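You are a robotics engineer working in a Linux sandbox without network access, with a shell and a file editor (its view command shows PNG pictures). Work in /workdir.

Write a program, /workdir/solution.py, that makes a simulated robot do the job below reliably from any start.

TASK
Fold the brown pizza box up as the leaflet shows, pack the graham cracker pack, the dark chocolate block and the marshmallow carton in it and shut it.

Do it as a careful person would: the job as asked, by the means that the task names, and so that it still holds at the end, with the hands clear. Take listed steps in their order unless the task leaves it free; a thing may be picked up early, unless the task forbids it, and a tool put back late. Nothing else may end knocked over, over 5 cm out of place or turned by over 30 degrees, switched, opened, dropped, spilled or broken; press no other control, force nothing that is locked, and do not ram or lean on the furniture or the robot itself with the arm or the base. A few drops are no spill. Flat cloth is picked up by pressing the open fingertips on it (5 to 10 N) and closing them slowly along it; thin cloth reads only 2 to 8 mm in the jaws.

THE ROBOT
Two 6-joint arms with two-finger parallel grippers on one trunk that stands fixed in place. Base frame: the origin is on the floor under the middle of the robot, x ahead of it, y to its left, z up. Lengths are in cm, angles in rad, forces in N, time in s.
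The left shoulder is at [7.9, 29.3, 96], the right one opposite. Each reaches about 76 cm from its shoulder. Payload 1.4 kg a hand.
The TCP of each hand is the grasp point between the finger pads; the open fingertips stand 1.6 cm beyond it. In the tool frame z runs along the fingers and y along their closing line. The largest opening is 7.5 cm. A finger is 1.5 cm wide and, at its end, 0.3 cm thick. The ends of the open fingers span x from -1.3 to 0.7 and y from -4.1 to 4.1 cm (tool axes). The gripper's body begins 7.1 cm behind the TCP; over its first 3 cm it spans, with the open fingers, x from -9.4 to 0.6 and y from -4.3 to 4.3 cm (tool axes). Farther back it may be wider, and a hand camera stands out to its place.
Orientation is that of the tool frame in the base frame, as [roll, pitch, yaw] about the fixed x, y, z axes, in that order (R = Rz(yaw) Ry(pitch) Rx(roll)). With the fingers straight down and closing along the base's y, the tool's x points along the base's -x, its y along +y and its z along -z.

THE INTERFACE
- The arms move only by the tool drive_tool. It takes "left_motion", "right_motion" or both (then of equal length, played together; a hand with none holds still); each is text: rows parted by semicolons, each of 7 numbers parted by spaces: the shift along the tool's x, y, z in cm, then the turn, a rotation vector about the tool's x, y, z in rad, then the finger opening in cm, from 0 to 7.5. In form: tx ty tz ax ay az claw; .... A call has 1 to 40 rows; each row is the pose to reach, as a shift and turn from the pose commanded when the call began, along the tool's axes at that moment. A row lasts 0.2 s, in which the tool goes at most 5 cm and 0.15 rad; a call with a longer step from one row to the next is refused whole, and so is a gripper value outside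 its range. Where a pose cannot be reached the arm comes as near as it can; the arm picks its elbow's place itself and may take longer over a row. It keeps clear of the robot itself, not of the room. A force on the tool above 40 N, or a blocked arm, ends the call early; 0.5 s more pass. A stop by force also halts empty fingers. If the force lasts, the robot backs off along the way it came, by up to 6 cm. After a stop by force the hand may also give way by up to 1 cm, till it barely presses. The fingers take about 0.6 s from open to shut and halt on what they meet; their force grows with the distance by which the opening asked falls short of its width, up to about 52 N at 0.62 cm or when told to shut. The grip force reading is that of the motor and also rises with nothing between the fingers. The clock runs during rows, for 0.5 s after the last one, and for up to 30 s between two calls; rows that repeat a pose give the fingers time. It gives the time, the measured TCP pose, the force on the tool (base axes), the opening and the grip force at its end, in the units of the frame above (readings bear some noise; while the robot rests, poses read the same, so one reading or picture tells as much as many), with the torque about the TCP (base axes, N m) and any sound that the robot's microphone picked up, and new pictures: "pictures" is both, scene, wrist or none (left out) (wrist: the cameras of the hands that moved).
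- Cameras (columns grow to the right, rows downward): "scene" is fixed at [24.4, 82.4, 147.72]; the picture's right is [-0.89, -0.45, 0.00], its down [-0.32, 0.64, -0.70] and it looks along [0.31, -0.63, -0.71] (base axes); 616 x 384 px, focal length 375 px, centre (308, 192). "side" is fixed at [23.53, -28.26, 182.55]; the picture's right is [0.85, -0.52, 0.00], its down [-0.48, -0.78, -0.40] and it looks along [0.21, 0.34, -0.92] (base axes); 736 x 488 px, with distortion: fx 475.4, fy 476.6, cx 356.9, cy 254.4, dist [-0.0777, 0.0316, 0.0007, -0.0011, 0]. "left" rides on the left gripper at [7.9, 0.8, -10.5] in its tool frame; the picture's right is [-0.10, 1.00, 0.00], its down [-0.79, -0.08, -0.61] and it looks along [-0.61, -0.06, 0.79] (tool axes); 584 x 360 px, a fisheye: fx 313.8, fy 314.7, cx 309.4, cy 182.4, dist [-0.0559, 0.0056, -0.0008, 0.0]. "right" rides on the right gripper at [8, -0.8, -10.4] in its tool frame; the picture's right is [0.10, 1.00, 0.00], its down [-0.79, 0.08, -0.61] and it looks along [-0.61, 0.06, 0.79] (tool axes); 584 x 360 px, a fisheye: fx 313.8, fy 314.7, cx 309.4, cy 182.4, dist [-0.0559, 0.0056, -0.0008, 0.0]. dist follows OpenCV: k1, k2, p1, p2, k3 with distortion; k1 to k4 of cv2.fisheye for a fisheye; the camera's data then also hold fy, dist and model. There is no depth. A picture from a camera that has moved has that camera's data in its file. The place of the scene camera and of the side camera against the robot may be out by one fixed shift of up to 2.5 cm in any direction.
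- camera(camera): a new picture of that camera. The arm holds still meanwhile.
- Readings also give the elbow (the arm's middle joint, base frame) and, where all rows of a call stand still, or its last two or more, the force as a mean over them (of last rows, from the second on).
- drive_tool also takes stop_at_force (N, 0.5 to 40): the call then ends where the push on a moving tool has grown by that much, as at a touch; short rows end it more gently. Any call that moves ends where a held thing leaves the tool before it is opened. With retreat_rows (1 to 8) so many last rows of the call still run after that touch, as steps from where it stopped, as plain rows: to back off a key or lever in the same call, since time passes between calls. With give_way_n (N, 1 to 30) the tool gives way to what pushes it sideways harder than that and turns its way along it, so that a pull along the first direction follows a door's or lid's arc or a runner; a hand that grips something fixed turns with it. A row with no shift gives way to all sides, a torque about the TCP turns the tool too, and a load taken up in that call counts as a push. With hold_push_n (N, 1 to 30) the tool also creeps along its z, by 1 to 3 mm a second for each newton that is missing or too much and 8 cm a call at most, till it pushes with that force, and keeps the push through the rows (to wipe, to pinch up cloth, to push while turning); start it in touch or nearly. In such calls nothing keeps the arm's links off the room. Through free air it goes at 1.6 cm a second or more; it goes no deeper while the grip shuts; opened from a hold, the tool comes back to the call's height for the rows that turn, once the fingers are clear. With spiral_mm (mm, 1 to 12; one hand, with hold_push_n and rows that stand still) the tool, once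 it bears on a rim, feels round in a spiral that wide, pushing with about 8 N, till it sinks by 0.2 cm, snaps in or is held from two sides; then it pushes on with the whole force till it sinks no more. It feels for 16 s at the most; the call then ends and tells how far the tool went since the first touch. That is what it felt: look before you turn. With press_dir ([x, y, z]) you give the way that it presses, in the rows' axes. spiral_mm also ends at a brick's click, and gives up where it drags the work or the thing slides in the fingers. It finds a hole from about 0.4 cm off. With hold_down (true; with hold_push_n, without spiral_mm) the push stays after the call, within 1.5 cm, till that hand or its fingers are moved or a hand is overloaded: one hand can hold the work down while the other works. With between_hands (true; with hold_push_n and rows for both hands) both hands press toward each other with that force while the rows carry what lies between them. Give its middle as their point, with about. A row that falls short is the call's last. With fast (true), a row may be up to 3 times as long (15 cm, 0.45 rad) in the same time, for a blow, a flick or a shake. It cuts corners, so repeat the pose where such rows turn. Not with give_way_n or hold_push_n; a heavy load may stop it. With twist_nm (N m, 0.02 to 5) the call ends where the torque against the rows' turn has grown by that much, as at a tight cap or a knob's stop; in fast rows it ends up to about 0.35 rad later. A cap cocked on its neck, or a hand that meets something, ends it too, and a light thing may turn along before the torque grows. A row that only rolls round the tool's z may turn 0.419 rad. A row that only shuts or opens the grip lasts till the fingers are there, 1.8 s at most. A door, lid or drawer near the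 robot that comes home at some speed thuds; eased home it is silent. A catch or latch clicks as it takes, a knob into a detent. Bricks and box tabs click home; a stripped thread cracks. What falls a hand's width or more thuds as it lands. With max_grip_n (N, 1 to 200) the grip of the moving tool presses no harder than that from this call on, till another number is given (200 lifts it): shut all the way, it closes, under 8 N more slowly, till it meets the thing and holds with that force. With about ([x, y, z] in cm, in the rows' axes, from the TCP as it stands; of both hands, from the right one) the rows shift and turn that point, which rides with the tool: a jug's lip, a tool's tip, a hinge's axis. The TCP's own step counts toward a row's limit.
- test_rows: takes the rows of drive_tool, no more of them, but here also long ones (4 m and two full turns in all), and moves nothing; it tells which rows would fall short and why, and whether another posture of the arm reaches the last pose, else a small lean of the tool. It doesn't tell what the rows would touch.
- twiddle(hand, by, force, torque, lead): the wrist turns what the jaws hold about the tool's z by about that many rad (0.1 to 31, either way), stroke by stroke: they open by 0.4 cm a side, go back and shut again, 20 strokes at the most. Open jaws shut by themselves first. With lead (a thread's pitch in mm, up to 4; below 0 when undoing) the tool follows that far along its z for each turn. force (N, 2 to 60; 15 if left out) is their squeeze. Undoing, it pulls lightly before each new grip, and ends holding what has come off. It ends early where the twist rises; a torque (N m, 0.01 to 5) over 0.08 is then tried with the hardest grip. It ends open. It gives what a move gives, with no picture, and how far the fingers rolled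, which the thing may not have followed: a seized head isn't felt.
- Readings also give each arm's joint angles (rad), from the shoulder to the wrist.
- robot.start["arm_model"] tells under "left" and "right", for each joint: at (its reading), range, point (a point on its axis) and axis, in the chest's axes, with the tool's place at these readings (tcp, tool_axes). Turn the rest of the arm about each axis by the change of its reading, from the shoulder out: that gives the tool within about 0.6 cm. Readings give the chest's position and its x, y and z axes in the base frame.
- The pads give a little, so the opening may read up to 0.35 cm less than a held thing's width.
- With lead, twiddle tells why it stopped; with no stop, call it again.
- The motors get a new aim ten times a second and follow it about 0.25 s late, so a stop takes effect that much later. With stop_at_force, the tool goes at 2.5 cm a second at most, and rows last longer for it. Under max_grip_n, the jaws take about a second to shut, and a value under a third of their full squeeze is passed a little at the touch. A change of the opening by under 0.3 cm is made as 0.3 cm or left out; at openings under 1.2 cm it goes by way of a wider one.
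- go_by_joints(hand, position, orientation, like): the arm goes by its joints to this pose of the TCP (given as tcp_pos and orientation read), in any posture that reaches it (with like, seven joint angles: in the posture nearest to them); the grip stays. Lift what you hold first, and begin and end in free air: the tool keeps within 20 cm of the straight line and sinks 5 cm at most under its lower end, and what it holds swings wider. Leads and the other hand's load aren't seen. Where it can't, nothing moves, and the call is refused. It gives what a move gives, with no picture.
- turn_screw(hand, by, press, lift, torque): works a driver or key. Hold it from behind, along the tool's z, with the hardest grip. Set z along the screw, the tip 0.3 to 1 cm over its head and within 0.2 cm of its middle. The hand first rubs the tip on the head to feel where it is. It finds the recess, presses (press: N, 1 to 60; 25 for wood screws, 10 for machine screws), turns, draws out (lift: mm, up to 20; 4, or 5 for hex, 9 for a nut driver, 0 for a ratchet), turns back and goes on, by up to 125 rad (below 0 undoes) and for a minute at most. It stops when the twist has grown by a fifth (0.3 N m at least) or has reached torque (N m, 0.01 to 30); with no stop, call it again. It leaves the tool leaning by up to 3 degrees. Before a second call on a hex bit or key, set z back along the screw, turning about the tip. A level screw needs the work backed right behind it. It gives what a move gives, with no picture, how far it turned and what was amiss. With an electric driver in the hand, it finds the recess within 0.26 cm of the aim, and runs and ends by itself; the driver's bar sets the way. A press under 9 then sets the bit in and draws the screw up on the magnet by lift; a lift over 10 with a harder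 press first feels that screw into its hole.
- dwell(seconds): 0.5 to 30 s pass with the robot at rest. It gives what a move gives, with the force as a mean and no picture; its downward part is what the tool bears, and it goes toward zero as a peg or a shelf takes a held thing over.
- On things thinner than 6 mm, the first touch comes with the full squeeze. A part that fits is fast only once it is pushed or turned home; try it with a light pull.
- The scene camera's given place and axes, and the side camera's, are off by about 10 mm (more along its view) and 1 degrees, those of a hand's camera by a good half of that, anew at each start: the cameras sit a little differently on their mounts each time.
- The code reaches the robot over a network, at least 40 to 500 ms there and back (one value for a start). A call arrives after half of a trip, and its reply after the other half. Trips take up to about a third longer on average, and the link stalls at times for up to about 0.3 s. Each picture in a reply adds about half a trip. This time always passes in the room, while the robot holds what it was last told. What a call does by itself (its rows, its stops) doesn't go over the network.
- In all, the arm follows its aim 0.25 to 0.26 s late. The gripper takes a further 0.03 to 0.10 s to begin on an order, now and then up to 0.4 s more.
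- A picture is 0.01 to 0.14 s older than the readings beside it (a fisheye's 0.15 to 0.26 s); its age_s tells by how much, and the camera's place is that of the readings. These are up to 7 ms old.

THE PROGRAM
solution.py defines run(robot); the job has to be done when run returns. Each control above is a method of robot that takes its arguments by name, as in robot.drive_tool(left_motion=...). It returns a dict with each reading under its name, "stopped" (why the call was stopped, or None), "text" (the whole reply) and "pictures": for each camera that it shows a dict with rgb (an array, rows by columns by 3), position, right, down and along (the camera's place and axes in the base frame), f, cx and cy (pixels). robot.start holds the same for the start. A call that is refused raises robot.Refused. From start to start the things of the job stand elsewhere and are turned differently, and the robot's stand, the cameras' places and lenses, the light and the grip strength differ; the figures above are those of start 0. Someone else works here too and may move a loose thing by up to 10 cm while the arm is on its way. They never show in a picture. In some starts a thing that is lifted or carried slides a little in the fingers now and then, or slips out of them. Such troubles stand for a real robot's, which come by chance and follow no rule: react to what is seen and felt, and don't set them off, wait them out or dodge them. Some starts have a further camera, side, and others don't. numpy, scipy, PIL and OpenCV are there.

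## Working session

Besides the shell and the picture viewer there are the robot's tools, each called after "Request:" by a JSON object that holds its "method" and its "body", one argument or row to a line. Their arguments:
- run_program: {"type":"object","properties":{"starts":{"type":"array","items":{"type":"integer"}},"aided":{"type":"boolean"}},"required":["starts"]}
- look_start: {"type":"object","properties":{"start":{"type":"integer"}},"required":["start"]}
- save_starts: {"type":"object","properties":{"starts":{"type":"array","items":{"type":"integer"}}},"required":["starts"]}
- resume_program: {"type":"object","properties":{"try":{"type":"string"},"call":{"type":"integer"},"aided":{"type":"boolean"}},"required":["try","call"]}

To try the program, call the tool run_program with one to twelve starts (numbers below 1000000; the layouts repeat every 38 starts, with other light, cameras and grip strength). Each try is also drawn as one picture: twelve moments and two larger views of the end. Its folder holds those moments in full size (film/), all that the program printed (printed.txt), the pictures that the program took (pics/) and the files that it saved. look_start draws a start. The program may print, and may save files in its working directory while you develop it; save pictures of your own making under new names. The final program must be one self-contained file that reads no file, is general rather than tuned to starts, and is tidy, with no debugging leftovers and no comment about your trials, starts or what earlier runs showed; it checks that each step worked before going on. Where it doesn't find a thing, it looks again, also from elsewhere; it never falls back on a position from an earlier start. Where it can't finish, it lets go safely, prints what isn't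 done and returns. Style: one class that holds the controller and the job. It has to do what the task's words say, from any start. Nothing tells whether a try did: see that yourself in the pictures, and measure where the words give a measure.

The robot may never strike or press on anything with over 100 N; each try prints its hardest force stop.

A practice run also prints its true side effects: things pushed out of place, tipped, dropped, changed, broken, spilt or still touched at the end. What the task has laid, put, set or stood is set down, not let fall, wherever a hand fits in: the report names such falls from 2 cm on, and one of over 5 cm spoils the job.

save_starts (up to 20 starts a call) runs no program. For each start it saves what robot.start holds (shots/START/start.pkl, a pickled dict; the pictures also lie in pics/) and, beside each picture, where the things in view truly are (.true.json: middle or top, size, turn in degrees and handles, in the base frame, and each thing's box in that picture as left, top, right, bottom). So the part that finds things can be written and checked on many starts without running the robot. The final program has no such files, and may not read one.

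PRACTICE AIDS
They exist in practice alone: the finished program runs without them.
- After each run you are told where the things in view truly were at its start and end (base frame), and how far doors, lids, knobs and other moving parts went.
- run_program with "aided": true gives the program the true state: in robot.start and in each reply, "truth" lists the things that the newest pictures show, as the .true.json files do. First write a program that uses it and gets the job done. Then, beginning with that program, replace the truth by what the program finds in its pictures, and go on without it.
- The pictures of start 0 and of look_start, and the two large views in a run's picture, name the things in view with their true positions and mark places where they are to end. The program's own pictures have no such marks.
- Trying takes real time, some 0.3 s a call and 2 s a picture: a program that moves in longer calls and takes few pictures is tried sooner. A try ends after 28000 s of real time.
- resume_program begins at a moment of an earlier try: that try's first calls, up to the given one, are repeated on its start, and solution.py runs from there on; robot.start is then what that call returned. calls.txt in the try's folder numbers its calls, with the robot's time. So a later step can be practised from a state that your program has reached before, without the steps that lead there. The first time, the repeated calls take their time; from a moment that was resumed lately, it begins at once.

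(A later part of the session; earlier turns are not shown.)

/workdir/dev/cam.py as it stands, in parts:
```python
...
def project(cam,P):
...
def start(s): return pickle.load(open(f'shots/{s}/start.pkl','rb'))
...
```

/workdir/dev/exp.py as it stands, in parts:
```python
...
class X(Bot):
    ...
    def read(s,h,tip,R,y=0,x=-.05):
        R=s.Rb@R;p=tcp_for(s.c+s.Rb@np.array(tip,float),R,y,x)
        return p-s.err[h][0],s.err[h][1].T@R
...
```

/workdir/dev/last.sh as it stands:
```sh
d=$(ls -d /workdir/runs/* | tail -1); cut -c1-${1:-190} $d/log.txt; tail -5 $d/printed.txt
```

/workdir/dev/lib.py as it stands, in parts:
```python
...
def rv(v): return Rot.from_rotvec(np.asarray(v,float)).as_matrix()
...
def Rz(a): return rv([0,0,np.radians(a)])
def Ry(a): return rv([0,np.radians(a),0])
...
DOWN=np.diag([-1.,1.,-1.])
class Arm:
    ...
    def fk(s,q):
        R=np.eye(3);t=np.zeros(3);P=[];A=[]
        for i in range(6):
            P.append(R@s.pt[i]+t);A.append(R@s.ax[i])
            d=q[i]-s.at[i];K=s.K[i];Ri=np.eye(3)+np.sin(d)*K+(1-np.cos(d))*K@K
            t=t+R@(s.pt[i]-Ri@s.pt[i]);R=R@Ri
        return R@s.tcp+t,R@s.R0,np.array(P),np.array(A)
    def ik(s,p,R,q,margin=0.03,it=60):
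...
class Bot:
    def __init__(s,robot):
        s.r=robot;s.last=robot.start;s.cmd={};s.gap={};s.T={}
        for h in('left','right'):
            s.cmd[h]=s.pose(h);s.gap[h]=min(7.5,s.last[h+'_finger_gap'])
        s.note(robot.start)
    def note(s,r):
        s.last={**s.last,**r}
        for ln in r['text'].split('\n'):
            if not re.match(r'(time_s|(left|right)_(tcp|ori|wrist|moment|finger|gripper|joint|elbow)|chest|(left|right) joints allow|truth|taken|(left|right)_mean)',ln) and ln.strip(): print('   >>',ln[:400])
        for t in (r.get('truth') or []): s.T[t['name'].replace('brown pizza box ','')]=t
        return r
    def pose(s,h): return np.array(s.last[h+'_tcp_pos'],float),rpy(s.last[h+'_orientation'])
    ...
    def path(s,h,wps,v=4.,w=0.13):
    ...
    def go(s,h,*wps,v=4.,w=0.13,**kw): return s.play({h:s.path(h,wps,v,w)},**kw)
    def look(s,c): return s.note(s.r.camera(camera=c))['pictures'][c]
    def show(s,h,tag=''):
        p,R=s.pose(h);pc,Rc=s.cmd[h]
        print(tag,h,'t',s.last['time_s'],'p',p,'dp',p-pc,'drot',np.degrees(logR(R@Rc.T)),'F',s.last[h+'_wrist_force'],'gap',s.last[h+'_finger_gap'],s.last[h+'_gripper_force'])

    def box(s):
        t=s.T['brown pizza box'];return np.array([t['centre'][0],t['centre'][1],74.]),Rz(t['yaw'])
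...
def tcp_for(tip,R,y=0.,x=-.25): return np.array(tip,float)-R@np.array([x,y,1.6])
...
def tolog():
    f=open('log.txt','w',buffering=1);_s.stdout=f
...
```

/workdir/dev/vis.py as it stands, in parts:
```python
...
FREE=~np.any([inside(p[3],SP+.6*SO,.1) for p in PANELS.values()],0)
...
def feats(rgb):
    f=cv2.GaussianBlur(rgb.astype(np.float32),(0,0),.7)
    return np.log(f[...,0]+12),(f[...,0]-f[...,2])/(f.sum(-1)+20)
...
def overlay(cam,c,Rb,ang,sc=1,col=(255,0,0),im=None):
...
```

```bash
cd /workdir; bash dev/last.sh
```

```text
l t4 [-7.4  0.   3. ] at [-7.36  0.    3.22] F [1.2, -1.2, 0.7] g 7.5 | 46.6 2.2 74.1 2.0 0 
anchor left 81 0.19 [-0.11 -1.44  0.2 ] [-0.49 -4.32 -2.62]
l t5 [-7.4  0.   1.2] at [-7.36 -0.18  1.46] F [1.3, -0.7, 1.5] g 7.5 | 46.6 2.2 74.1 2.0 0 
anchor left 70 0.18 [-0.01 -1.27  0.22] [-0.47 -4.31 -2.37]
l t8 [-7.4  0.  -2.5] at [-7.35 -0.05  0.84] F [-5.1, 4.3, 15.0] g 7.5 | 46.6 2.2 74.1 2.0 0 
l t9 [-7.4  0.  -2.5] at [-7.32  0.03  0.85] F [-2.7, 0.8, 14.5] g 6.91 | 46.5 2.2 74.1 2.0 0 
l t11 [-7.4  0.  -2.5] at [-7.43  0.05  0.85] F [-3.1, 0.2, 14.9] g 6.64 | 46.5 2.2 74.1 2.0 0 
     -2 6.64 in [-7.41  0.05  0.85] outer [-14.04   0.03   0.6 ] 5.7
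l t12 [-7.4  0.  -2.5] at [-7.4   0.07  0.89] F [-5.4, 1.2, 14.3] g 6.62 | 46.5 2.2 74.1 2.0 0 ls=2
     1 6.62 in [-7.41  0.07  0.89] outer [-14.03   0.05   0.81] 5.2
l t14 [-7.4  0.  -2.5] at [-7.44  0.01  1.02] F [-5.5, 1.3, 13.9] g 6.61 | 46.5 2.1 74.1 2.0 0 ls=5
     4 6.61 in [-7.44  0.01  1.02] outer [-14.05  -0.03   1.32] 4.7
l t16 [-7.4  0.  -2.5] at [-7.39  0.09  1.12] F [-4.2, 0.8, 14.0] g 6.37 | 46.6 2.1 74.1 2.0 0 ls=9
     7 6.37 in [-7.51  0.09  1.13] outer [-13.85   0.04   1.75] 8.2
l t17 [-7.4  0.  -2.5] at [-7.51  0.04  1.25] F [-3.9, 0.1, 12.8] g 6.35 | 46.6 2.1 74.1 2.0 0 ls=12
     10 6.35 in [-7.52  0.04  1.25] outer [-13.79  -0.02   2.22] 7.2
l t19 [-7.4  0.  -2.5] at [-7.5   0.03  1.37] F [-8.1, 4.2, 13.1] g 6.32 | 46.6 2.1 74.1 2.0 0 ls=17
     14 6.32 in [-7.51  0.03  1.37] outer [-13.67  -0.04   2.8 ] 5.9
l t22 [-7.4  0.  -2.5] at [-6.66 -0.15  1.13] F [-1.4, 1.7, 12.0] g 3.54 | 46.4 2.1 74.1 2.0 0 ls=3
     18 3.54 in [-7.99 -0.16  1.51] outer [-11.4   -0.19   2.49] 0.0
l t24 [-7.4  0.  -2.5] at [-7.51  0.12  0.6 ] F [6.9, -5.5, 7.7] g 0.06 | 46.0 2.0 74.1 1.0 0 ls=3
     22 0.06 in [-9.12  0.09  1.26] outer [-9.18  0.09  1.29] 0.1
l t26 [-7.4  0.  -2.5] at [-7.57 -0.6   1.82] F [-3.4, 1.8, 14.0] g 4.96 | 46.0 2.0 74.1 1.0 0 ls=3
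l t32  at [-10.03  -0.47   2.68] F [-7.7, 4.1, 12.4] g 4.96 | 46.0 2.0 74.1 1.0 0 ls=3
```

```bash
cd /workdir; cat dev/t9.py; cat > dev/t10.py <<'E'
import sys;sys.path.insert(0,'/workdir/dev')
from exp import *
out,st=pickle.load(open('dev/sweep37.pkl','rb'))
z=[o for o in out if abs(o['a'])<1e-6]
g=lambda o:cv2.GaussianBlur(cv2.cvtColor(o['cam']['rgb'],cv2.COLOR_RGB2GRAY).astype(np.float32),(0,0),1.2)
P=np.array([[46.6-8.65,2.2,74.3],[46.6,2.2,74.3]])
ref=z[0]
for o in z:
    W=np.eye(2,3,dtype=np.float32);m=np.zeros((360,584),np.uint8);m[10:190,40:540]=1
    cc,W=cv2.findTransformECC(g(ref),g(o),W,cv2.MOTION_EUCLIDEAN,(3,100,1e-6),m,1)
    u=project(ref['cam'],P[1]);print(o['j'],o['q']-ref['q'],'pred',project(o['cam'],P[1])-u,'meas',W@np.r_[u,1]-u,'%.3f'%cc)
cv2.imwrite('view/a.png',np.hstack([z[0]['cam']['rgb'],z[2]['cam']['rgb']])[...,::-1])
E
python3 dev/t10.py
```

```text
import sys,glob; sys.path.insert(0,'dev')
from exp import *
out,st=pickle.load(open(sorted(glob.glob('runs/*/out.pkl'))[-1],'rb'))
t=st['truth'][0];c=np.array([*t['centre'][:2],74.]);Rb=Rz(t['yaw']);A=Arm(st['arm_model']['left']);m,w=MOUNT['left'];data=[]
for o in out:
    cam=o['cam'];cm,res,tgt,cov=fit_flat(cam,c,Rb);p,R=o['pose']
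    ax=lambda c:np.array([c[k] for k in('right','down','along')]).T
    u,_,v=np.linalg.svd(ax(cm)@ax(cam).T);dR=u@v;Rt=dR@R@rv(w).T;pt=cm['position']-Rt@(R.T@(cam['position']-p)+m)
    _,_,P,Ax=A.fk(o['q']);q1,e=A.ik(pt+A.fk(o['q'])[0]-p,Rt,o['q'],margin=-1)
    print(o['j'],'%.2f'%o['q'][o['j']],np.isfinite(res).sum(),pt-p,np.degrees(logR(Rt@R.T)).round(1),np.degrees(q1-o['q']).round(1))
    data.append(dict(o,cm=cm,dR=dR,dp=cm['position']+dR@(p-cam['position'])-p,n=np.isfinite(res).sum(),mad=np.nanmedian(np.abs(res)),cam={k:v for k,v in cam.items() if k!='rgb'}))
pickle.dump(data,open('dev/sweep37.pkl','wb'))Traceback (most recent call last):
  File "/workdir/dev/t10.py", line 3, in <module>
    out,st=pickle.load(open('dev/sweep37.pkl','rb'))
    ^^^^^^
ValueError: too many values to unpack (expected 2)
```

View /workdir/view/a.png

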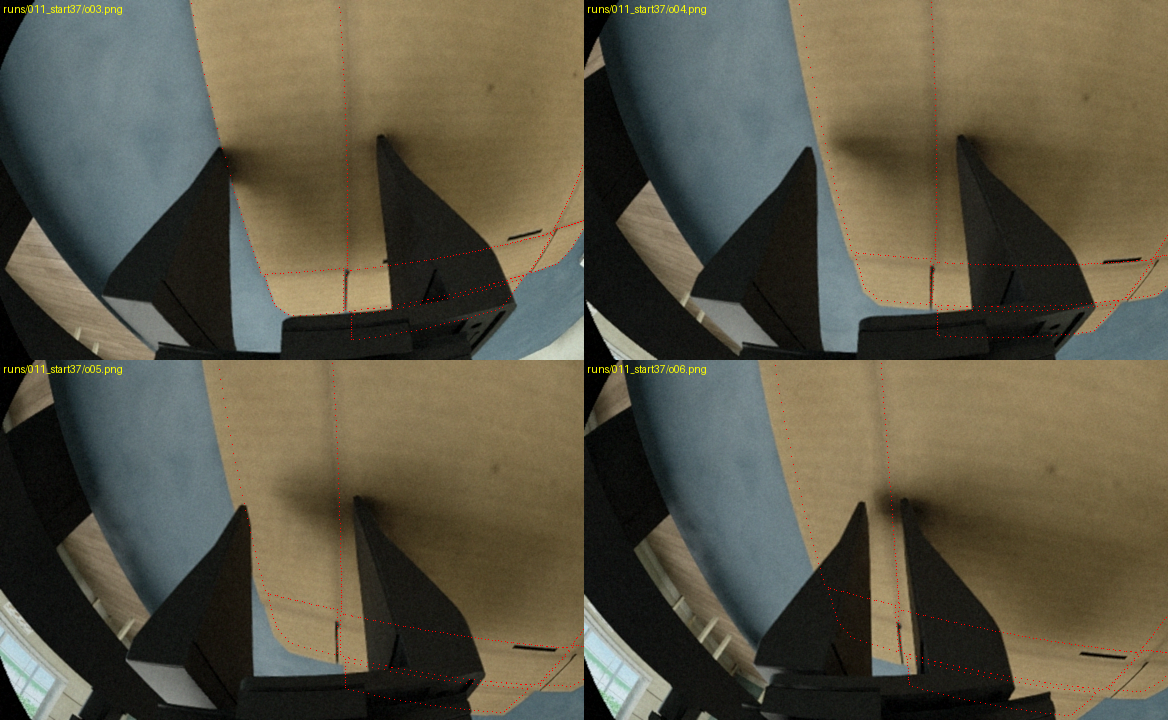

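```bash
cd /workdir; sed -i "s#dev/sweep37.pkl#runs/012_start37/out.pkl#" dev/t10.py; python3 dev/t10.py
```

```text
0 [0. 0. 0. 0. 0. 0.] pred [0. 0.] meas [0. 0.] 1.000
0 [-0.01 -0.    0.01 -0.    0.   -0.01] pred [-5.89 -1.18] meas [-3.72  0.07] 0.985
0 [ 0.   -0.01  0.01 -0.01  0.   -0.  ] pred [ 0.97 -1.76] meas [ 0.44 -2.29] 0.989
1 [ 0.   -0.01  0.01 -0.01  0.   -0.  ] pred [ 0.93 -1.74] meas [ 0.44 -2.3 ] 0.989
1 [ 0.   -0.01 -0.    0.    0.01 -0.01] pred [ 0.55 -4.94] meas [ 0.38 -6.38] 0.973
2 [ 0.   -0.01 -0.    0.    0.01 -0.01] pred [ 0.55 -4.87] meas [ 0.33 -6.34] 0.973
2 [ 0.    0.01 -0.02  0.02  0.   -0.  ] pred [-2.74  2.11] meas [-1.29  2.14] 0.991
2 [ 0.   -0.01  0.    0.    0.01 -0.  ] pred [-1.18 -3.27] meas [-1.06 -4.72] 0.982
3 [ 0.   -0.01  0.    0.    0.01 -0.  ] pred [-1.18 -3.23] meas [-1.08 -4.69] 0.982
3 [ 0.    0.01 -0.04  0.03  0.    0.  ] pred [ 1.51 -3.42] meas [ 1.91 -4.42] 0.975
3 [ 0.    0.   -0.01  0.    0.01 -0.01] pred [-0.86 -2.98] meas [-2.04 -2.54] 0.992
4 [ 0.    0.   -0.01  0.    0.01 -0.01] pred [-1.2  -3.51] meas [-1.68 -3.76] 0.989
4 [ 0.    0.02 -0.04  0.03  0.01 -0.  ] pred [-2.54 -4.29] meas [-2.68 -4.  ] 0.987
4 [ 0.    0.01 -0.02  0.02  0.   -0.01] pred [-0.43 -2.37] meas [-0.54 -2.82] 0.990
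5 [ 0.    0.01 -0.02  0.02  0.   -0.01] pred [-0.43 -2.37] meas [-0.55 -2.82] 0.990
5 [-0.  0. -0.  0.  0. -0.] pred [-1.87 -2.65] meas [-1.23 -2.45] 0.993
5 [ 0.    0.01 -0.03  0.02  0.   -0.01] pred [-1.32 -4.15] meas [-1.19 -4.  ] 0.987
```

```bash
cd /workdir; python3 - <<'E'
import pickle,numpy as np
d=pickle.load(open('dev/cal37.pkl','rb'))
print(len(d),type(d[0]),len(d[0]),d[0][0].keys())
for o in d[0]: print(o['h'],np.round(o['q'],2),np.round(o['pose'][0],1),o.get('g'))
E
cat dev/t7.py | head -60
```

```text
2 <class 'list'> 44 dict_keys(['h', 'cam', 'pose', 'q', 'g', 'cmd', 'cm', 'dR', 'dp', 'ap', 'cov', 'n', 'mad'])
left [0.77 0.66 1.34 0.93 1.69 0.04] [38.7  1.1 87.8] 7.5
left [ 0.54  0.42  1.52  1.09  1.55 -0.69] [39.  13.  92.6] 7.5
left [0.42 0.73 1.19 1.04 1.42 1.91] [49.4  3.7 90.6] 7.5
left [0.28 0.94 0.9  1.36 1.39 1.33] [48.4 10.3 88. ] 2.03
left [0.4  0.53 1.39 1.11 1.5  0.3 ] [40.7 12.6 91.6] 7.5
left [ 0.23  0.78  1.19  1.13  1.43 -0.68] [48.1 20.6 86.4] 7.5
left [0.39 0.44 1.76 0.78 1.42 1.78] [41.4  8.1 87.5] 7.5
left [0.77 0.72 1.16 1.12 1.66 0.34] [37.5 -0.6 89.7] 2.0
left [ 0.57  0.11  2.07  0.69  1.7  -0.51] [34.4 16.7 89.5] 7.49
left [ 0.64  0.51  1.56  0.82  1.76 -0.93] [44.  10.  89.7] 7.49
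left [0.31 0.16 2.12 0.58 1.38 1.82] [38.3 12.  89.1] 7.49
left [ 0.67  0.94  0.92  1.15  1.69 -0.78] [47.3  4.  86.7] 2.05
left [ 0.62  0.1   2.13  0.43  1.72 -1.28] [40.2 13.7 90.9] 7.5
left [ 0.84  0.99  0.85  1.27  1.96 -0.8 ] [44.2  1.1 88. ] 7.5
left [ 0.62  0.68  1.4   1.01  1.48 -1.32] [42.6  7.  85.3] 7.5
left [ 0.61  0.52  1.62  0.92  1.87 -1.19] [43.1 15.1 88.5] 2.0
left [0.43 0.39 1.68 0.82 1.23 1.55] [40.   3.8 93.1] 7.49
left [0.56 1.16 0.49 1.39 1.39 0.23] [45.6  0.5 86.6] 7.49
left [0.37 0.64 1.44 0.95 1.38 1.79] [46.   6.8 88.1] 7.49
left [ 0.93  0.57  1.54  0.83  1.78 -0.94] [37.   0.3 87.6] 1.95
left [0.29 0.15 2.   0.76 1.35 0.65] [34.3 15.  90.5] 7.44
left [ 0.9   0.34  2.05  0.53  2.04 -0.75] [34.8 10.2 86.1] 7.44
right [0.58 0.84 1.18 0.89 1.4  1.98] [46.7  5.2 86.4] 7.5
right [0.54 0.5  1.4  1.11 1.31 1.93] [39.5 -0.1 94.8] 7.5
right [0.64 0.77 1.01 1.25 1.41 0.51] [38.9  0.1 91.8] 7.5
right [0.74 0.4  1.77 0.48 1.58 1.53] [38.   5.  90.2] 2.0
right [0.44 0.25 1.84 0.84 1.33 0.16] [ 34.2 -11.6  90.8] 7.49
right [ 0.62  0.98  0.82  1.34  1.51 -0.62] [43.8 -4.6 86.6] 7.49
right [0.65 0.75 1.1  1.04 1.69 1.89] [46.6  3.4 90.9] 7.49
right [ 0.59  0.69  1.2   1.06  1.77 -1.  ] [ 48.3 -10.2  91.6] 2.0
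right [0.47 0.86 1.02 1.04 1.26 1.61] [48.2  1.9 90. ] 7.47
right [ 0.75  0.4   1.66  0.88  1.81 -1.25] [40.4 -8.6 91.5] 7.47
right [ 0.6   0.57  1.46  0.92  1.72 -0.23] [41.9 -9.3 88.6] 7.47
right [0.5  0.67 1.28 0.98 1.4  1.37] [44.1 -0.9 90.7] 2.03
right [0.44 1.12 0.85 0.85 0.95 1.31] [50.6  5.5 85.8] 7.47
right [0.76 0.9  0.89 1.27 1.58 1.95] [40.6  8.3 89.4] 7.47
right [1.02 0.61 1.46 0.73 1.78 1.76] [31.8 13.4 88.4] 7.47
right [ 0.69  0.91  0.84  1.18  1.68 -0.61] [46.8 -1.8 89.6] 2.02
right [ 0.9   0.55  1.51  0.97  1.92 -0.29] [35.4 -4.1 89.4] 7.5
right [0.49 0.75 1.02 1.41 1.31 0.33] [38.8 -6.3 93.5] 7.5
right [ 0.89  0.76  1.33  0.85  1.99 -0.3 ] [40.4 -0.2 85.7] 7.5
right [ 0.71  0.62  1.32  1.16  1.76 -1.15] [42.2 -8.4 91. ] 2.02
right [0.83 0.84 0.88 1.5  1.66 0.29] [33.6 -0.4 92.2] 7.5
right [0.59 0.41 1.8  0.66 1.32 0.45] [34.5 -3.9 87.4] 7.5
import sys; sys.path.insert(0,'dev')
from vis import *
from scipy.optimize import minimize
data,st=pickle.load(open('dev/cal37.pkl','rb'))
np.set_printoptions(precision=3,suppress=True,linewidth=200)
sk=lambda v:np.array([[0,-v[2],v[1]],[v[2],0,-v[0]],[-v[1],v[0],0]])
Z=np.zeros((3,3));I=np.eye(3)
sets=[]
for h in('left','right'):
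    A=Arm(st['arm_model'][h]);D=[d for d in data if d['h']==h and d['n']>90 and d['mad']<.3]
    B=[];ys=[];qs=[]
    for d in D:
        p,R=d['pose'];_,_,P,Ax=A.fk(d['q']);Jv=np.cross(Ax,p-P).T;Jw=Ax.T
        # wrist offsets whose shift the first three joints take back
        comp=-Jv[:,:3].T@np.linalg.solve(Jv[:,:3]@Jv[:,:3].T+4*I,Jv[:,3:])
        Jc=np.r_[Jv[:,3:]+Jv[:,:3]@comp,20*(Jw[:,3:]+Jw[:,:3]@comp)]
        Rq=rv(A.ax[0]*d['q'][0]);dp=(p-[42,5,85])/10
        B.append([np.r_[Jv,20*Jw],np.r_[0*Jv,20*Jw][:,3:],Jc,np.r_[I,Z],np.r_[Rq,Z],np.r_[R,Z],np.r_[Z,20*R],np.r_[Z,20*I],np.r_[np.kron(I,dp),np.zeros((3,9))]])
        ys.append(np.r_[d['dp'],20*logR(d['dR'])]);qs.append(d['q'])
    sets.append(([np.vstack([b[k] for b in B]) for k in range(len(B[0]))],np.concatenate(ys),np.array(qs)))
names='joint wristrot comp pos posq1 toolpos toolrot worldrot lin gp_p gp_r len n_p n_r'.split()
def K(x,S):
    Bs,y,q=S;s=np.exp(x);Km=sum(s[k]**2*b@b.T for k,b in enumerate(Bs))
    d=(q[:,None]-q[None])*[1,1,1,1,1,.4];G=np.exp(-.5*(d**2).sum(-1)/s[11]**2)
    return Km+np.kron(G,np.diag([s[9]**2]*3+[s[10]**2]*3))+np.kron(np.eye(len(q)),np.diag([s[12]**2]*3+[s[13]**2]*3))
def nll(x):
    t=0
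    for S in sets:
        Km=K(x,S);t+=S[1]@np.linalg.solve(Km,S[1])+np.linalg.slogdet(Km)[1]
    return t
x=np.log([.01,.03,.03,.5,.5,.5,.01,.01,.1,.2,.1,1,.1,.1]);x=minimize(nll,x,method='L-BFGS-B',bounds=[(-8,2)]*14).x
print(dict(zip(names,np.exp(x).round(4))))
for S in sets:
    Ki=np.linalg.inv(K(x,S));a=Ki@S[1]
    r=np.array([np.linalg.solve(Ki[i:i+6,i:i+6],a[i:i+6]) for i in range(0,len(a),6)]);print(r.std(0),np.median(np.abs(r),0)*1.48)
```

```bash
cd /workdir; cat > dev/t11.py <<'E'
import sys; sys.path.insert(0,'dev')
from exp import *
import glob
data,st=pickle.load(open('dev/cal37.pkl','rb'))
out,st2=pickle.load(open('runs/012_start37/out.pkl','rb'))
print('rgb' in data[0]['cam'])
t=st2['truth'][0];c=np.array([*t['centre'][:2],74.]);Rb=Rz(t['yaw'])
P0=c+np.c_[SP[FREE],np.full(FREE.sum(),.3)]@Rb.T;O0=np.c_[SO[FREE],np.zeros(FREE.sum())]@Rb.T;T0=np.cross([0,0,1.],O0)
def measure(cam,w):
    L,C=feats(cam['rgb']);P,O,T=P0,O0,T0
    uv=project(cam,P);t=project(cam,P+.05*T)-uv;t/=np.linalg.norm(t,axis=1)[:,None]
    n=np.c_[t[:,1],-t[:,0]];n*=np.sign(((project(cam,P+.05*O)-uv)*n).sum(1))[:,None]
    s=np.arange(-w-5,w+5.01,.5);G=uv[:,None]+s[None,:,None]*n[:,None]
    sm=lambda I:np.mean([map_coordinates(I,[G[...,1]+k*t[:,1:2],G[...,0]+k*t[:,0:1]],order=1,cval=np.nan) for k in(-1.5,0,1.5)],0)
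    l,ch=sm(L),sm(C);i=np.arange(10,len(s)-10)
    g=np.nan_to_num((l[:,i-2]-l[:,i+2])*(ch[:,i-6]>.07)*(ch[:,i+10]<-.03)*(ch[:,i-10]>.07))
    k=g.argmax(1).clip(1,len(i)-2);r=np.arange(len(k));a,b_,c_=g[r,k-1],g[r,k],g[r,k+1]
    ok=(b_>.1)&(a>0)&(c_>0)&((P-cam['position'])@cam['along']>3)&(((cam['position']-P)*O).sum(1)<0)
    off=s[i][k]+.25*np.clip((a-c_)/np.minimum(a-2*b_+c_,-1e-6),-1,1)
    return P[ok],(uv+off[:,None]*n)[ok],n[ok]
def grav(A,q):
    p,R,P,Ax=A.fk(q);ms=[(1.3,(P[1]+P[2])/2,2),(.9,(P[2]+P[3])/2,3),(.4,P[3],3),(.4,P[4],5),(.8,p+R@[-4,0,-12],6)]
    return np.array([sum(np.cross(x-P[j],[0,0,-m*.098])@Ax[j] for m,x,k in ms if j<k) for j in range(6)])
for h in('left','right'):
  A=Arm(st['arm_model'][h]);D=[d for d in data if d['h']==h]+([o for o in out][::2] if h=='left' else [])
  qm=np.mean([d['q'] for d in D],0)
  for d in D: d['G']=grav(A,d['q']);d['fk']=A.fk(d['q'])
  def camof(d,x):
    q=d['q'];dq=x[:6]+x[18:24]*d['G']+x[24:30]*(q-qm)+x[30:36]*(q-qm)**2
    p0,R0,_,_=d['fk'];p1,R1,_,_=A.fk(q+dq);cam=d['cam'];p,R=d['pose'];dR=R1@R0.T;Rt=dR@R;pt=p+p1-p0
    cm=dict(cam);cm['position']=rv(x[15:18])@(pt+Rt@(R.T@(cam['position']-p)+x[6:9])-[6,0,96])+[6,0,96]+x[12:15]
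    for k in('right','down','along'): cm[k]=rv(x[15:18])@Rt@rv(x[9:12])@R.T@cam[k]
    return cm
  def sig(level): return np.r_[[.05]*6,[1]*3,[.02]*3,[1 if level>0 else 1e-4]*3,[.02 if level>1 else 1e-6]*3,[.01 if level>2 else 1e-6]*6,[.05 if level>3 else 1e-6]*6,[.05 if level>4 else 1e-6]*6]
  x=np.zeros(36);G=[d for d in D if 'cm' in d and d['n']>90 and d['mad']<.3]
  f=lambda x:np.r_[np.concatenate([np.r_[camof(d,x)['position']-d['cm']['position'],20*(camof(d,x)['along']-d['cm']['along']),20*(camof(d,x)['right']-d['cm']['right'])] for d in G])/.3,x/sig(1)]
  x=least_squares(f,x,x_scale=sig(1),loss='soft_l1').x
  for level,w in((1,16),(3,8),(0,8),(1,6),(2,6),(3,6),(4,6),(5,6)):
    M=[measure(camof(d,x),w) for d in D];S=sig(level)
    f=lambda z:np.r_[np.concatenate([((project(camof(d,z*S),m[0])-m[1])*m[2]).sum(1) for d,m in zip(D,M)])/1.,z]
    sol=least_squares(f,np.clip(x/S,-3,3),loss='soft_l1',max_nfev=8);x=sol.x*S;r=sol.fun[:-36]
    print(h,level,len(r),'rms %.2f mad %.2f'%(r.std(),np.median(np.abs(r))*1.48),'dq',np.degrees(x[:6]),'m',x[6:9],np.degrees(x[9:12]),'b',x[12:15],np.degrees(x[15:18]),'sag',np.degrees(x[18:24]),'lin',x[24:30]*100,x[30:36]*100,flush=True)
E
time python3 dev/t11.py
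```

```text
True
left 1 7510 rms 1.78 mad 1.28 dq [-0.45  0.33 -0.45 -4.49  1.72 -2.01] m [-0.76  0.47  0.46] [ 0.07 -0.19  0.15] b [-2.41 -0.81 -0.36] [ 0. -0.  0.] sag [ 0.  0. -0. -0.  0.  0.] lin [-0.  0. -0.  0. -0. -0.] [-0. -0. -0. -0.  0.  0.]
left 3 7587 rms 0.89 mad 0.69 dq [-0.39  1.61 -1.07 -5.    0.75 -1.91] m [-0.73  0.41  0.48] [-0.06 -0.39  0.  ] b [-2.47 -0.86 -0.14] [ 0.57 -1.26  0.16] sag [0.   0.03 0.09 0.07 0.34 0.1 ] lin [-0.  0.  0. -0.  0. -0.] [-0.  0.  0.  0. -0.  0.]
left 0 7607 rms 2.78 mad 2.27 dq [ 0.53  0.97 -0.24 -3.21  0.22 -1.51] m [-0.62  0.49  0.1 ] [-0.11 -0.51 -0.08] b [-0. -0. -0.] [ 0. -0.  0.] sag [0. 0. 0. 0. 0. 0.] lin [-0.  0.  0. -0.  0. -0.] [-0.  0.  0.  0. -0.  0.]
left 1 7388 rms 1.09 mad 0.85 dq [-0.02  1.9  -0.56 -5.25  1.08 -2.97] m [-0.59  0.17  0.41] [-0.08 -0.53 -1.13] b [-1.88 -0.1   0.84] [ 0. -0.  0.] sag [0. 0. 0. 0. 0. 0.] lin [-0.  0. -0. -0.  0.  0.] [-0. -0. -0.  0. -0.  0.]
left 2 7598 rms 0.86 mad 0.70 dq [ 1.16  2.45 -0.99 -4.98  0.79 -2.85] m [-0.7   0.22  0.36] [-0.05 -0.41 -0.98] b [-1.74 -0.75 -0.04] [ 0.46 -1.36  1.64] sag [-0.  0.  0. -0.  0. -0.] lin [-0.  0. -0. -0. -0. -0.] [-0.  0.  0.  0.  0.  0.]
left 3 7599 rms 0.85 mad 0.68 dq [ 1.37  1.93 -1.24 -5.15  0.75 -3.29] m [-0.71  0.13  0.68] [-0.07 -0.35 -1.39] b [-1.63 -0.82  0.17] [ 0.47 -1.41  1.92] sag [0.   0.02 0.12 0.27 1.17 1.59] lin [-0.  0.  0. -0. -0.  0.] [-0.  0.  0.  0.  0.  0.]
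left 4 7603 rms 0.82 mad 0.65 dq [ 0.98  1.98 -2.11 -4.51  0.71 -5.41] m [-0.75 -0.33  0.64] [-0.12 -0.28 -3.53] b [-1.81 -0.83 -0.36] [ 0.74 -1.03  1.54] sag [-0.   -0.06  0.26 -0.35  1.18  0.55] lin [-0.78  0.79 -0.5  -1.34  0.01  0.02] [-0.  0.  0.  0. -0.  0.]
left 5 7604 rms 0.81 mad 0.62 dq [ 0.72  2.16 -3.71 -4.07  0.7  -2.98] m [-0.82  0.16  0.79] [-0.13 -0.24 -1.08] b [-1.92 -0.82 -0.5 ] [ 0.75 -1.01  1.27] sag [ 0.   -0.12  0.59 -1.03  0.83  0.06] lin [-0.72  1.05 -1.08 -2.17 -0.58  0.02] [-0.54 -1.48  0.79 -0.28  0.43  0.06]
right 1 3119 rms 1.16 mad 0.97 dq [-0.2   1.07  0.36  1.53  0.19 -0.2 ] m [0.27 0.31 0.02] [ 0.31 -0.68  0.26] b [1.14 0.16 0.28] [-0. -0.  0.] sag [ 0.  0.  0.  0. -0. -0.] lin [-0.  0. -0. -0.  0.  0.] [ 0. -0. -0. -0. -0.  0.]
right 3 3128 rms 0.76 mad 0.72 dq [-0.49 -0.11 -0.84  1.38 -0.21  0.92] m [0.05 0.1  0.45] [ 0.13 -0.32 -0.44] b [ 0.73 -0.11 -0.31] [-0.14 -1.5   0.74] sag [-0.    0.06  0.37  0.68  2.04 -3.29] lin [-0.  0. -0.  0.  0.  0.] [-0.  0. -0. -0. -0. -0.]
right 0 3134 rms 1.55 mad 1.58 dq [-1.09  0.95 -0.47  1.3  -0.02 -0.27] m [0.08 0.21 0.23] [ 0.57 -0.33 -0.66] b [ 0. -0. -0.] [-0. -0.  0.] sag [-0.  0.  0.  0.  0. -0.] lin [-0.  0. -0. -0.  0.  0.] [-0.  0. -0. -0. -0. -0.]
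right 1 3102 rms 1.00 mad 0.95 dq [-0.2   1.05  0.36  1.55  0.19 -0.23] m [0.28 0.31 0.03] [ 0.31 -0.69  0.29] b [1.15 0.16 0.27] [ 0.  0. -0.] sag [ 0.  0. -0. -0. -0.  0.] lin [-0.  0. -0. -0.  0.  0.] [ 0. -0. -0. -0. -0.  0.]
right 2 3127 rms 0.85 mad 0.82 dq [-0.47  1.75  0.36  1.58 -0.16  0.76] m [ 0.17  0.11 -0.13] [ 0.17 -0.56 -0.32] b [ 0.64 -0.14 -0.46] [ 0.11 -1.62  0.66] sag [ 0.  0.  0.  0. -0. -0.] lin [-0.  0. -0. -0.  0.  0.] [ 0.  0. -0. -0. -0.  0.]
right 3 3124 rms 0.76 mad 0.74 dq [-0.54 -0.14 -0.81  1.38 -0.21  0.93] m [0.05 0.09 0.45] [ 0.13 -0.31 -0.45] b [ 0.7  -0.1  -0.33] [-0.13 -1.53  0.79] sag [ 0.    0.06  0.37  0.68  2.1  -3.55] lin [-0.  0. -0. -0. -0.  0.] [ 0.  0. -0. -0. -0.  0.]
right 4 3133 rms 0.75 mad 0.74 dq [-0.67  1.48 -1.53  1.41 -0.3   0.73] m [0.1  0.14 0.16] [ 0.18 -0.42 -0.34] b [ 0.61 -0.09 -0.57] [-0.38 -1.29  0.81] sag [ 0.   -0.08  0.45  0.37  0.89 -1.87] lin [-0.84  0.97 -0.25 -0.06 -0.18  0.09] [ 0. -0. -0. -0. -0.  0.]
right 5 3133 rms 0.71 mad 0.60 dq [-0.69  4.7  -3.07  2.01 -0.36  1.89] m [ 0.1  -0.06  0.14] [ 0.24 -0.41 -1.39] b [ 0.58 -0.23 -0.75] [-0.25 -1.46  0.92] sag [ 0.   -0.36  0.62  0.3   2.1  -0.37] lin [-0.83  4.21 -0.02 -0.16  0.68  0.09] [ 1.67 -1.76  0.25 -1.57  0.3  -0.01]
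real	0m40.733s
user	0m50.504s
sys	0m0.177s
```

```bash
cd /workdir; python3 - <<'E'
import re
s=open('dev/t11.py').read()
s=s.replace("for level,w in((1,16),(3,8),(0,8),(1,6),(2,6),(3,6),(4,6),(5,6)):","""AP=[d for d in D if 'ap' in d and np.isfinite(d['ap']).all()]
  def apres(x):
    r=[]
    for d in AP:
      p,R=d['pose'];cam=d['cam'];cm=dict(cam);cm['position']=R.T@(cam['position']-p)+x[6:9]
      for k in('right','down','along'): cm[k]=rv(x[9:12])@R.T@cam[k]
      r.append((project(cm,[[.7,-d['g']/2-.15,1.6],[.7,d['g']/2+.15,1.6]])-d['ap']).ravel())
    return np.array(r)
  for level,w in((1,16),(3,8),(2,6),(2,4)):""")
s=s.replace("/1.,z]","/4.,apres(z*S).ravel()/3,z]").replace("r=sol.fun[:-36]","r=4*sol.fun[:-36-4*len(AP)]")
s+="""  print(np.c_[[d['g'] for d in AP],apres(x)][:8]);CAL[h]=x\npickle.dump(CAL,open('dev/x37.pkl','wb'))\n"""
s=s.replace("for h in('left','right'):","CAL={}\nfor h in('left','right'):")
open('dev/t12.py','w').write(s)
E
python3 dev/t12.py | cut -c1-190
```

```text
True
left 1 7510 rms 1.50 mad 0.99 dq [-0.22  1.92 -0.71 -5.12  1.2  -2.6 ] m [-0.61  0.22  0.59] [-0.1  -0.54 -0.7 ] b [-2.09 -0.32  0.94] [ 0. -0.  0.] sag [-0.  0.  0.  0. -0. -0.] lin [-0.  0
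left 3 7611 rms 0.87 mad 0.70 dq [ 0.17  2.31 -1.57 -5.24  0.7  -2.85] m [-0.72  0.18  0.79] [-0.12 -0.35 -0.94] b [-2.33 -0.79  0.34] [ 0.46 -1.49  0.75] sag [-0.    0.01  0.16  0.32  1.29 
left 2 7608 rms 0.88 mad 0.72 dq [ 0.15  2.21 -0.99 -4.87  0.72 -2.77] m [-0.63  0.2   0.63] [-0.09 -0.53 -0.89] b [-2.28 -0.84  0.06] [ 0.64 -1.26  0.72] sag [-0.  0.  0.  0.  0.  0.] lin [
left 2 7586 rms 0.88 mad 0.72 dq [ 0.11  2.2  -1.   -4.86  0.72 -2.76] m [-0.63  0.21  0.64] [-0.09 -0.53 -0.88] b [-2.3  -0.84  0.05] [ 0.65 -1.25  0.69] sag [0. 0. 0. 0. 0. 0.] lin [-0.  0
[[  7.5    1.48  -1.67  -1.59  -0.51]
 [  7.5    1.69  -1.33  -1.52  -0.66]
 [  7.5    0.95  -2.88  -1.69  -2.16]
 [  2.03   0.11  -1.58  -1.09  -1.37]
 [  7.5    5.89  -0.67  -2.51  -0.17]
 [  7.5    0.59  -1.93  -8.51   7.76]
 [  2.    -0.03  -1.    -1.23  -0.74]
 [  7.49   1.    -1.06 -35.76   4.11]]
right 1 3119 rms 1.19 mad 1.04 dq [-0.19  1.02  0.73  1.15  0.15  0.41] m [0.31 0.22 0.32] [ 0.38 -0.81 -0.35] b [1.12 0.08 0.63] [-0. -0.  0.] sag [-0.  0.  0.  0.  0.  0.] lin [-0.  0.  0.
right 3 3134 rms 0.77 mad 0.75 dq [-0.24 -0.13 -0.64  1.29 -0.21  0.59] m [0.1  0.21 0.5 ] [ 0.2  -0.39 -0.12] b [ 0.87 -0.09 -0.2 ] [-0.19 -1.36  0.45] sag [ 0.    0.06  0.34  0.69  1.83 -0
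right 2 3119 rms 0.93 mad 0.86 dq [-0.28  1.09  0.81  1.16 -0.21  0.47] m [0.29 0.21 0.35] [ 0.21 -0.8  -0.06] b [ 0.78 -0.07  0.  ] [-0.37 -1.05  0.39] sag [ 0.  0.  0.  0.  0. -0.] lin [-0
right 2 3112 rms 0.92 mad 0.85 dq [-0.32  1.1   0.88  1.07 -0.2   0.42] m [0.28 0.21 0.36] [ 0.22 -0.78 -0.03] b [ 0.77 -0.05  0.09] [-0.37 -0.99  0.4 ] sag [0. 0. 0. 0. 0. 0.] lin [-0.  0. 
[[ 7.5   1.52  0.1  -0.35 -0.61]
 [ 7.5   0.1  -0.   -1.7  -1.15]
 [ 7.5   1.01 -1.39 -0.1  -2.15]
 [ 2.    0.68 -0.62 -0.54 -0.76]
 [ 7.49  0.83 -0.45 -0.44 -1.44]
 [ 7.49  1.29 -0.84 -0.04 -1.32]
 [ 2.    1.01 -1.49 -0.28 -1.93]
 [ 7.47  1.71 -0.69  0.19 -1.27]]
```

```bash
cd /workdir; cp dev/exp.py dev/exp0.py; sed -i 's/from exp import/from exp0 import/' dev/t1[0-2].py dev/t9.py; cat > dev/exp.py <<'E'
from vis import *
AB=lambda n:''.join(w[0] for w in n.split())
O=np.array([6,0,96.])
class X(Bot):
    """experiments on start 37 in the box's true frame; poses are those of a point on the fingertips"""
    def __init__(s,robot):
        tolog();Bot.__init__(s,robot);st=pickle.load(open('/workdir/dev/cal37.pkl','rb'))[1]
        s.A={h:Arm(st['arm_model'][h]) for h in('left','right')};s.n=0;s.x=pickle.load(open('/workdir/dev/x37.pkl','rb'));s.dz={'left':0,'right':0}
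        if 'left_tcp_pos' not in robot.start or robot.start['time_s']>0: s.note(robot.dwell(seconds=.5))
        s.look('side');s.look('scene');s.sync()
    def sync(s): s.c,s.Rb=s.box()
    def angles(s): return {AB(n):t['now'] for n,t in s.T.items() if 'now' in t}
    def true(s,h):
        x=s.x[h];p,R,_,_=s.A[h].fk(s.q(h)+x[:6]);B=rv(x[15:18]);return B@(p-O)+O+x[12:15]-[0,0,s.dz[h]],B@R
    def snap(s,h):
        cam=s.look(h);c,Rb=s.box();p,R=s.pose(h);pt,Rt=s.true(h);x=s.x[h];cm=dict(cam)
        cm['position']=pt+Rt@(R.T@(cam['position']-p)+x[6:9])
        for k in('right','down','along'): cm[k]=Rt@rv(x[9:12])@R.T@cam[k]
        s.n+=1;cv2.imwrite('o%02d.png'%s.n,overlay(cm,c,Rb,s.angles())[...,::-1])
    def shot(s,c='side',r=110):
        cam=s.look(c);u,v=project(cam,s.box()[0]+[0,0,4]).astype(int);im=np.pad(cam['rgb'],((200,200),(200,200),(0,0)))
        w=int(r*584/360);s.n+=1;cv2.imwrite('o%02d.png'%s.n,cv2.resize(im[v+200-r:v+200+r,u+200-w:u+200+w],(584,360),interpolation=cv2.INTER_CUBIC)[...,::-1])
    def read(s,h,tip,R,y=0,x=-.05):
        R=s.Rb@R;p=tcp_for(s.c+s.Rb@np.array(tip,float),R,y,x)+[0,0,s.dz[h]];X=s.x[h];B=rv(X[15:18])
        q,e=s.A[h].ik(B.T@(p-O-X[12:15])+O,B.T@R,s.q(h)+X[:6],margin=-.5)
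        q=q-X[:6];A=s.A[h]
        if e>.1 or (q<A.rng[:,0]).any() or (q>A.rng[:,1]).any(): print('!! reach',h,tip,e,q)
        return A.fk(q)[:2]
    def tip(s,h,y=0,x=-.05):
        p,R=s.true(h);return (p+R@[x,y,1.6]-s.c)@s.Rb
    def wp(s,h,tip,R,g,y=0,x=-.05): return (*s.read(h,tip,R,y,x),g)
    def mv(s,h,tips,R,g,y=0,x=-.05,quiet=False,**kw):
        tips=np.atleast_2d(tips)
        r=s.go(h,*[s.wp(h,t,R,g,y,x) for t in tips],**kw)
        if not quiet: s.rep(h,tips[-1],y,x)
        return r
    def rep(s,h,want='',y=0,x=-.05):
        t=s.T['brown pizza box'];now={x['name'].replace('brown pizza box ','') for x in s.last.get('truth') or []}
        print(h[0],'t%.0f'%s.last['time_s'],np.round(want,1) if not isinstance(want,str) else want,'at',s.tip(h,y,x),'F',*np.round(s.last[h+'_wrist_force']).astype(int),'g',s.last[h+'_finger_gap'],s.last[h+'_gripper_force'],'|',*t['centre'],t['yaw'],t['tilt'],' '.join(f"{AB(n)}={x['now']:.0f}" for n,x in sorted(s.T.items()) if 'now' in x and n in now and abs(x['now'])>.5))
E
python3 - <<'E'
s=open('/workdir/dev/lib.py').read()
s=s.replace("""s.r=robot;s.last=robot.start;s.cmd={};s.gap={};s.T={}
""","""s.r=robot;s.last=robot.start;s.cmd={};s.gap={};s.T={}
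        if robot.start.get('time_s',1)>0: s.last=robot.dwell(seconds=.5)
""")
open('/workdir/dev/lib.py','w').write(s)
E
sed -i "/'left_tcp_pos' not in robot.start/d" dev/exp.py
cat > solution.py <<'E'
import sys
sys.path.insert(0,'/workdir/dev')
from exp import *
def run(robot):
    b=X(robot);h='left'
    R=lambda a:Ry(a)@Rz(-90)@DOWN
    b.mv(h,[(-7.4,0,8),(-7.4,0,2)],R(-2.5),7.3,3.65)
    for rolls in ((4,8,12),(5,10,15,20),(5,10,15,20,25)):
        b.sync()
        b.mv(h,(-7.4,0,.8),R(-2.5),7.3,3.65,max_grip_n=200)
        b.mv(h,(-7.4,0,-2.8),R(-2.5),7.3,3.65,v=.7)
        g=6.6
        for a in (-2.5,)+rolls:
            b.gap[h]=0
            b.mv(h,(-7.4,0,-2.8),R(a),0,g/2,v=.4,w=.04,max_grip_n=10);g=b.last[h+'_finger_gap']
            if g<3: break
        b.snap(h)
        b.gap[h]=7.3
        b.mv(h,(-7.4,0,1),R(a),7.3,3.65,v=1);b.mv(h,(-7.4,0,1),R(-2.5),7.3,3.65)
    b.snap(h)
    b.note(robot.dwell(seconds=10));b.rep('left')
E
```

```text
(no output)
```

Request:
{"method": "run_program", "body": {
  "starts": [37],
  "aided": true
}}

```text
start 37: the program ran to its end; ended at 59 s after 34 calls; force stops 0; side effects: none; picture: runs/014_start37/film.png
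truly, at the start (base frame, cm): brown pizza box middle [46.6, 2.2, 74.1], turned 2.0 degrees; graham cracker pack middle [22.1, -27.0, 75.1], turned -92.0 degrees; brown pizza box inside top [46.6, 2.4, 74.3], turned 2.0 degrees; dark chocolate block middle [40.6, -22.0, 74.8], turned -162.0 degrees; marshmallow carton middle [40.9, -37.2, 75.3], turned -142.0 degrees; brown pizza box left side middle [35.2, 1.8, 74.1], turned to -0.0 degrees (shut 90.0, open 0.0); brown pizza box left front ear middle [35.6, -9.9, 74.1], turned to -0.0 degrees (shut 90.0, open 0.0); brown pizza box left back ear middle [34.9, 13.6, 74.1], turned to 0.0 degrees (shut 90.0, open 0.0); brown pizza box front wall middle [47.0, -9.7, 74.1], turned to -0.0 degrees (shut 90.0, open 0.0); brown pizza box wall top middle [47.1, -12.8, 74.1], turned to -0.0 degrees (shut 90.0, open 0.0); brown pizza box inner wall middle [47.2, -15.9, 74.1], turned to -0.0 degrees (shut 90.0, open 0.0); brown pizza box back wall middle [46.3, 14.1, 74.1], turned to -0.0 degrees (shut 90.0, open 0.0); brown pizza box left lid wing middle [35.6, 25.5, 74.1], turned to 0.0 degrees (shut 90.0, open 0.0); brown pizza box right side middle [58.1, 2.5, 74.1], turned to -0.0 degrees (shut 90.0, open 0.0); brown pizza box right front ear middle [58.4, -9.2, 74.1], turned to -0.0 degrees (shut 90.0, open 0.0); brown pizza box lid middle [46.0, 25.5, 74.1], turned to 0.0 degrees (shut 90.0, open 0.0)
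truly, at the end (base frame, cm): brown pizza box middle [47.2, 2.5, 74.2], turned 2.0 degrees; graham cracker pack middle [22.1, -27.0, 75.1], turned -92.0 degrees; brown pizza box inside top [47.2, 2.7, 74.3], turned 2.0 degrees; dark chocolate block middle [40.6, -22.1, 74.8], turned -163.0 degrees; marshmallow carton middle [40.9, -37.2, 75.3], turned -142.0 degrees; brown pizza box left side middle [35.8, 2.0, 74.3], turned to 2.7 degrees (shut 90.0, open 0.0); brown pizza box left back ear middle [35.3, 13.8, 74.3], turned to 0.0 degrees (shut 90.0, open 0.0); brown pizza box left front ear middle [36.4, -9.7, 74.3], turned to 0.0 degrees (shut 90.0, open 0.0); brown pizza box back wall middle [46.7, 14.4, 74.1], turned to -0.0 degrees (shut 90.0, open 0.0); brown pizza box front wall middle [47.8, -9.4, 74.2], turned to 0.0 degrees (shut 90.0, open 0.0); brown pizza box wall top middle [47.9, -12.5, 74.2], turned to -0.0 degrees (shut 90.0, open 0.0); brown pizza box inner wall middle [48.0, -15.5, 74.2], turned to 0.0 degrees (shut 90.0, open 0.0); brown pizza box right side middle [58.6, 3.0, 74.2], turned to 0.0 degrees (shut 90.0, open 0.0); brown pizza box left lid wing middle [35.9, 25.7, 74.2], turned to 0.0 degrees (shut 90.0, open 0.0); brown pizza box lid middle [46.2, 25.8, 74.1], turned to -0.0 degrees (shut 90.0, open 0.0); brown pizza box right back ear middle [58.1, 14.7, 74.2], turned to 0.0 degrees (shut 90.0, open 0.0)
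truly, parts that move: brown pizza box left side turns from 90 (shut) to 0 (open) degrees: -0 at the start, -0 to 14.5 on the way, 2.7 at the end; brown pizza box left front ear turns from 90 (shut) to 0 (open) degrees: -0 at the start, -0 to -0 on the way, 0 at the end; brown pizza box left back ear turns from 90 (shut) to 0 (open) degrees: 0 at the start, 0 to 0 on the way, 0 at the end; brown pizza box front wall turns from 90 (shut) to 0 (open) degrees: -0 at the start, -0 to -0 on the way, 0 at the end; brown pizza box wall top turns from 90 (shut) to 0 (open) degrees: -0 at the start, -0 to -0 on the way, -0 at the end; brown pizza box inner wall turns from 90 (shut) to 0 (open) degrees: -0 at the start, -0 to -0 on the way, 0 at the end; brown pizza box back wall turns from 90 (shut) to 0 (open) degrees: -0 at the start, -0 to -0 on the way, -0 at the end; brown pizza box left lid wing turns from 90 (shut) to 0 (open) degrees: 0 at the start, 0 to 0 on the way, 0 at the end
```

```bash
cd /workdir; bash dev/last.sh
```

```text
l t4 [-7.4  0.   2. ] at [-7.5  -0.06  2.16] F -3 4 1 g 7.5 0.1 | 46.6 2.2 74.1 2.0 0 
l t5 [-7.4  0.   0.8] at [-7.5  -0.15  0.94] F 1 -2 2 g 7.5 0.0 | 46.6 2.2 74.1 2.0 0 
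l t7 [-7.4  0.  -2.8] at [-7.33 -0.18  0.07] F -5 3 13 g 7.5 0.1 | 46.6 2.2 74.1 2.0 0 
l t8 [-7.4  0.  -2.8] at [-7.75 -0.23 -0.01] F 1 -3 12 g 6.58 2.3 | 46.5 2.2 74.2 2.0 0 
l t10 [-7.4  0.  -2.8] at [-7.77 -0.18 -0.05] F -6 1 10 g 6.22 9.0 | 46.6 2.2 74.1 2.0 0 ls=7
l t12 [-7.4  0.  -2.8] at [-7.34 -0.26 -0.15] F -7 6 10 g 4.06 0.0 | 46.7 2.1 74.1 2.0 0 
l t14 [-7.4  0.  -2.8] at [-7.07 -0.37 -0.37] F -5 5 9 g 0.0 0.0 | 46.3 2.1 74.1 1.0 0 
l t16 [-7.4  0.   1. ] at [-7.91  0.01  0.75] F 4 -3 -2 g 7.31 0.1 | 46.9 2.3 74.2 2.0 0 
l t17 [-7.4  0.   1. ] at [-7.53 -0.09  0.67] F 3 -3 -1 g 7.31 0.0 | 46.9 2.3 74.2 2.0 0 
l t18 [-7.4  0.   0.8] at [-7.73 -0.09  0.59] F -5 4 1 g 7.31 0.0 | 46.9 2.3 74.2 2.0 0 
l t20 [-7.4  0.  -2.8] at [-7.47 -0.34  0.01] F -3 2 12 g 7.31 0.0 | 46.9 2.3 74.2 2.0 0 
l t22 [-7.4  0.  -2.8] at [-7.83 -0.34 -0.02] F -7 5 12 g 6.21 8.8 | 46.7 2.2 74.1 2.0 0 
l t23 [-7.4  0.  -2.8] at [-8.08 -0.36 -0.05] F -5 0 11 g 6.19 7.5 | 46.7 2.2 74.1 2.0 0 ls=8
l t25 [-7.4  0.  -2.8] at [-8.12 -0.28 -0.02] F -6 2 9 g 6.16 6.3 | 46.7 2.2 74.1 2.0 0 ls=14
l t27 [-7.4  0.  -2.8] at [-7.56 -0.38 -0.16] F -3 0 8 g 4.14 0.0 | 46.9 2.2 74.1 2.0 0 ls=1
!! reach left [-7.4  0.  -2.8] 0.0027618343117618953 [ 0.67  1.43  0.49  1.57  1.32 -0.86]
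l t29 [-7.4  0.  -2.8] at [-7.06 -0.72 -0.49] F 8 -6 6 g 0.0 0.0 | 46.6 2.1 74.1 2.0 0 ls=1
l t31 [-7.4  0.   1. ] at [-7.87  0.14  0.61] F -4 3 1 g 7.26 0.1 | 46.9 2.4 74.1 2.0 0 ls=1
l t33 [-7.4  0.   1. ] at [-7.44  0.12  0.69] F 1 0 -2 g 7.26 0.0 | 46.9 2.5 74.2 2.0 0 ls=1
l t34 [-7.4  0.   0.8] at [-7.6   0.17  0.59] F 1 0 0 g 7.26 0.0 | 46.9 2.5 74.2 2.0 0 ls=1
l t36 [-7.4  0.  -2.8] at [-7.3  -0.14  0.02] F 0 -2 11 g 7.26 0.0 | 46.9 2.5 74.2 2.0 0 ls=1
l t37 [-7.4  0.  -2.8] at [-7.75 -0.18  0.  ] F -6 2 10 g 5.98 5.7 | 47.0 2.4 74.1 2.0 0 ls=1
l t39 [-7.4  0.  -2.8] at [-8.19 -0.25 -0.07] F -9 5 11 g 5.34 7.6 | 47.2 2.4 74.1 2.0 0 ls=9
l t40 [-7.4  0.  -2.8] at [-8.46 -0.22  0.03] F -6 1 9 g 5.31 6.3 | 47.2 2.4 74.1 2.0 0 ls=14
l t42 [-7.4  0.  -2.8] at [-8.   -0.37 -0.09] F 4 -5 8 g 3.97 0.0 | 47.3 2.4 74.1 2.0 0 ls=3
!! reach left [-7.4  0.  -2.8] 0.012432430194078874 [ 0.67  1.42  0.51  1.56  1.32 -0.87]
l t44 [-7.4  0.  -2.8] at [-7.08 -0.65 -0.5 ] F -6 3 7 g 0.0 27.2 | 46.9 2.4 74.1 2.0 0 ls=3
l t46 [-7.4  0.   1. ] at [-8.27  0.39  0.5 ] F 1 -1 -2 g 7.31 0.0 | 47.2 2.5 74.2 2.0 0 ls=3
l t48 [-7.4  0.   1. ] at [-7.82  0.38  0.5 ] F 0 -1 -2 g 7.31 0.0 | 47.2 2.5 74.2 2.0 0 ls=3
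l t59  at [-11.39   0.31   0.47] F -1 2 0 g 7.31 0.1 | 47.2 2.5 74.2 2.0 0 ls=3
```

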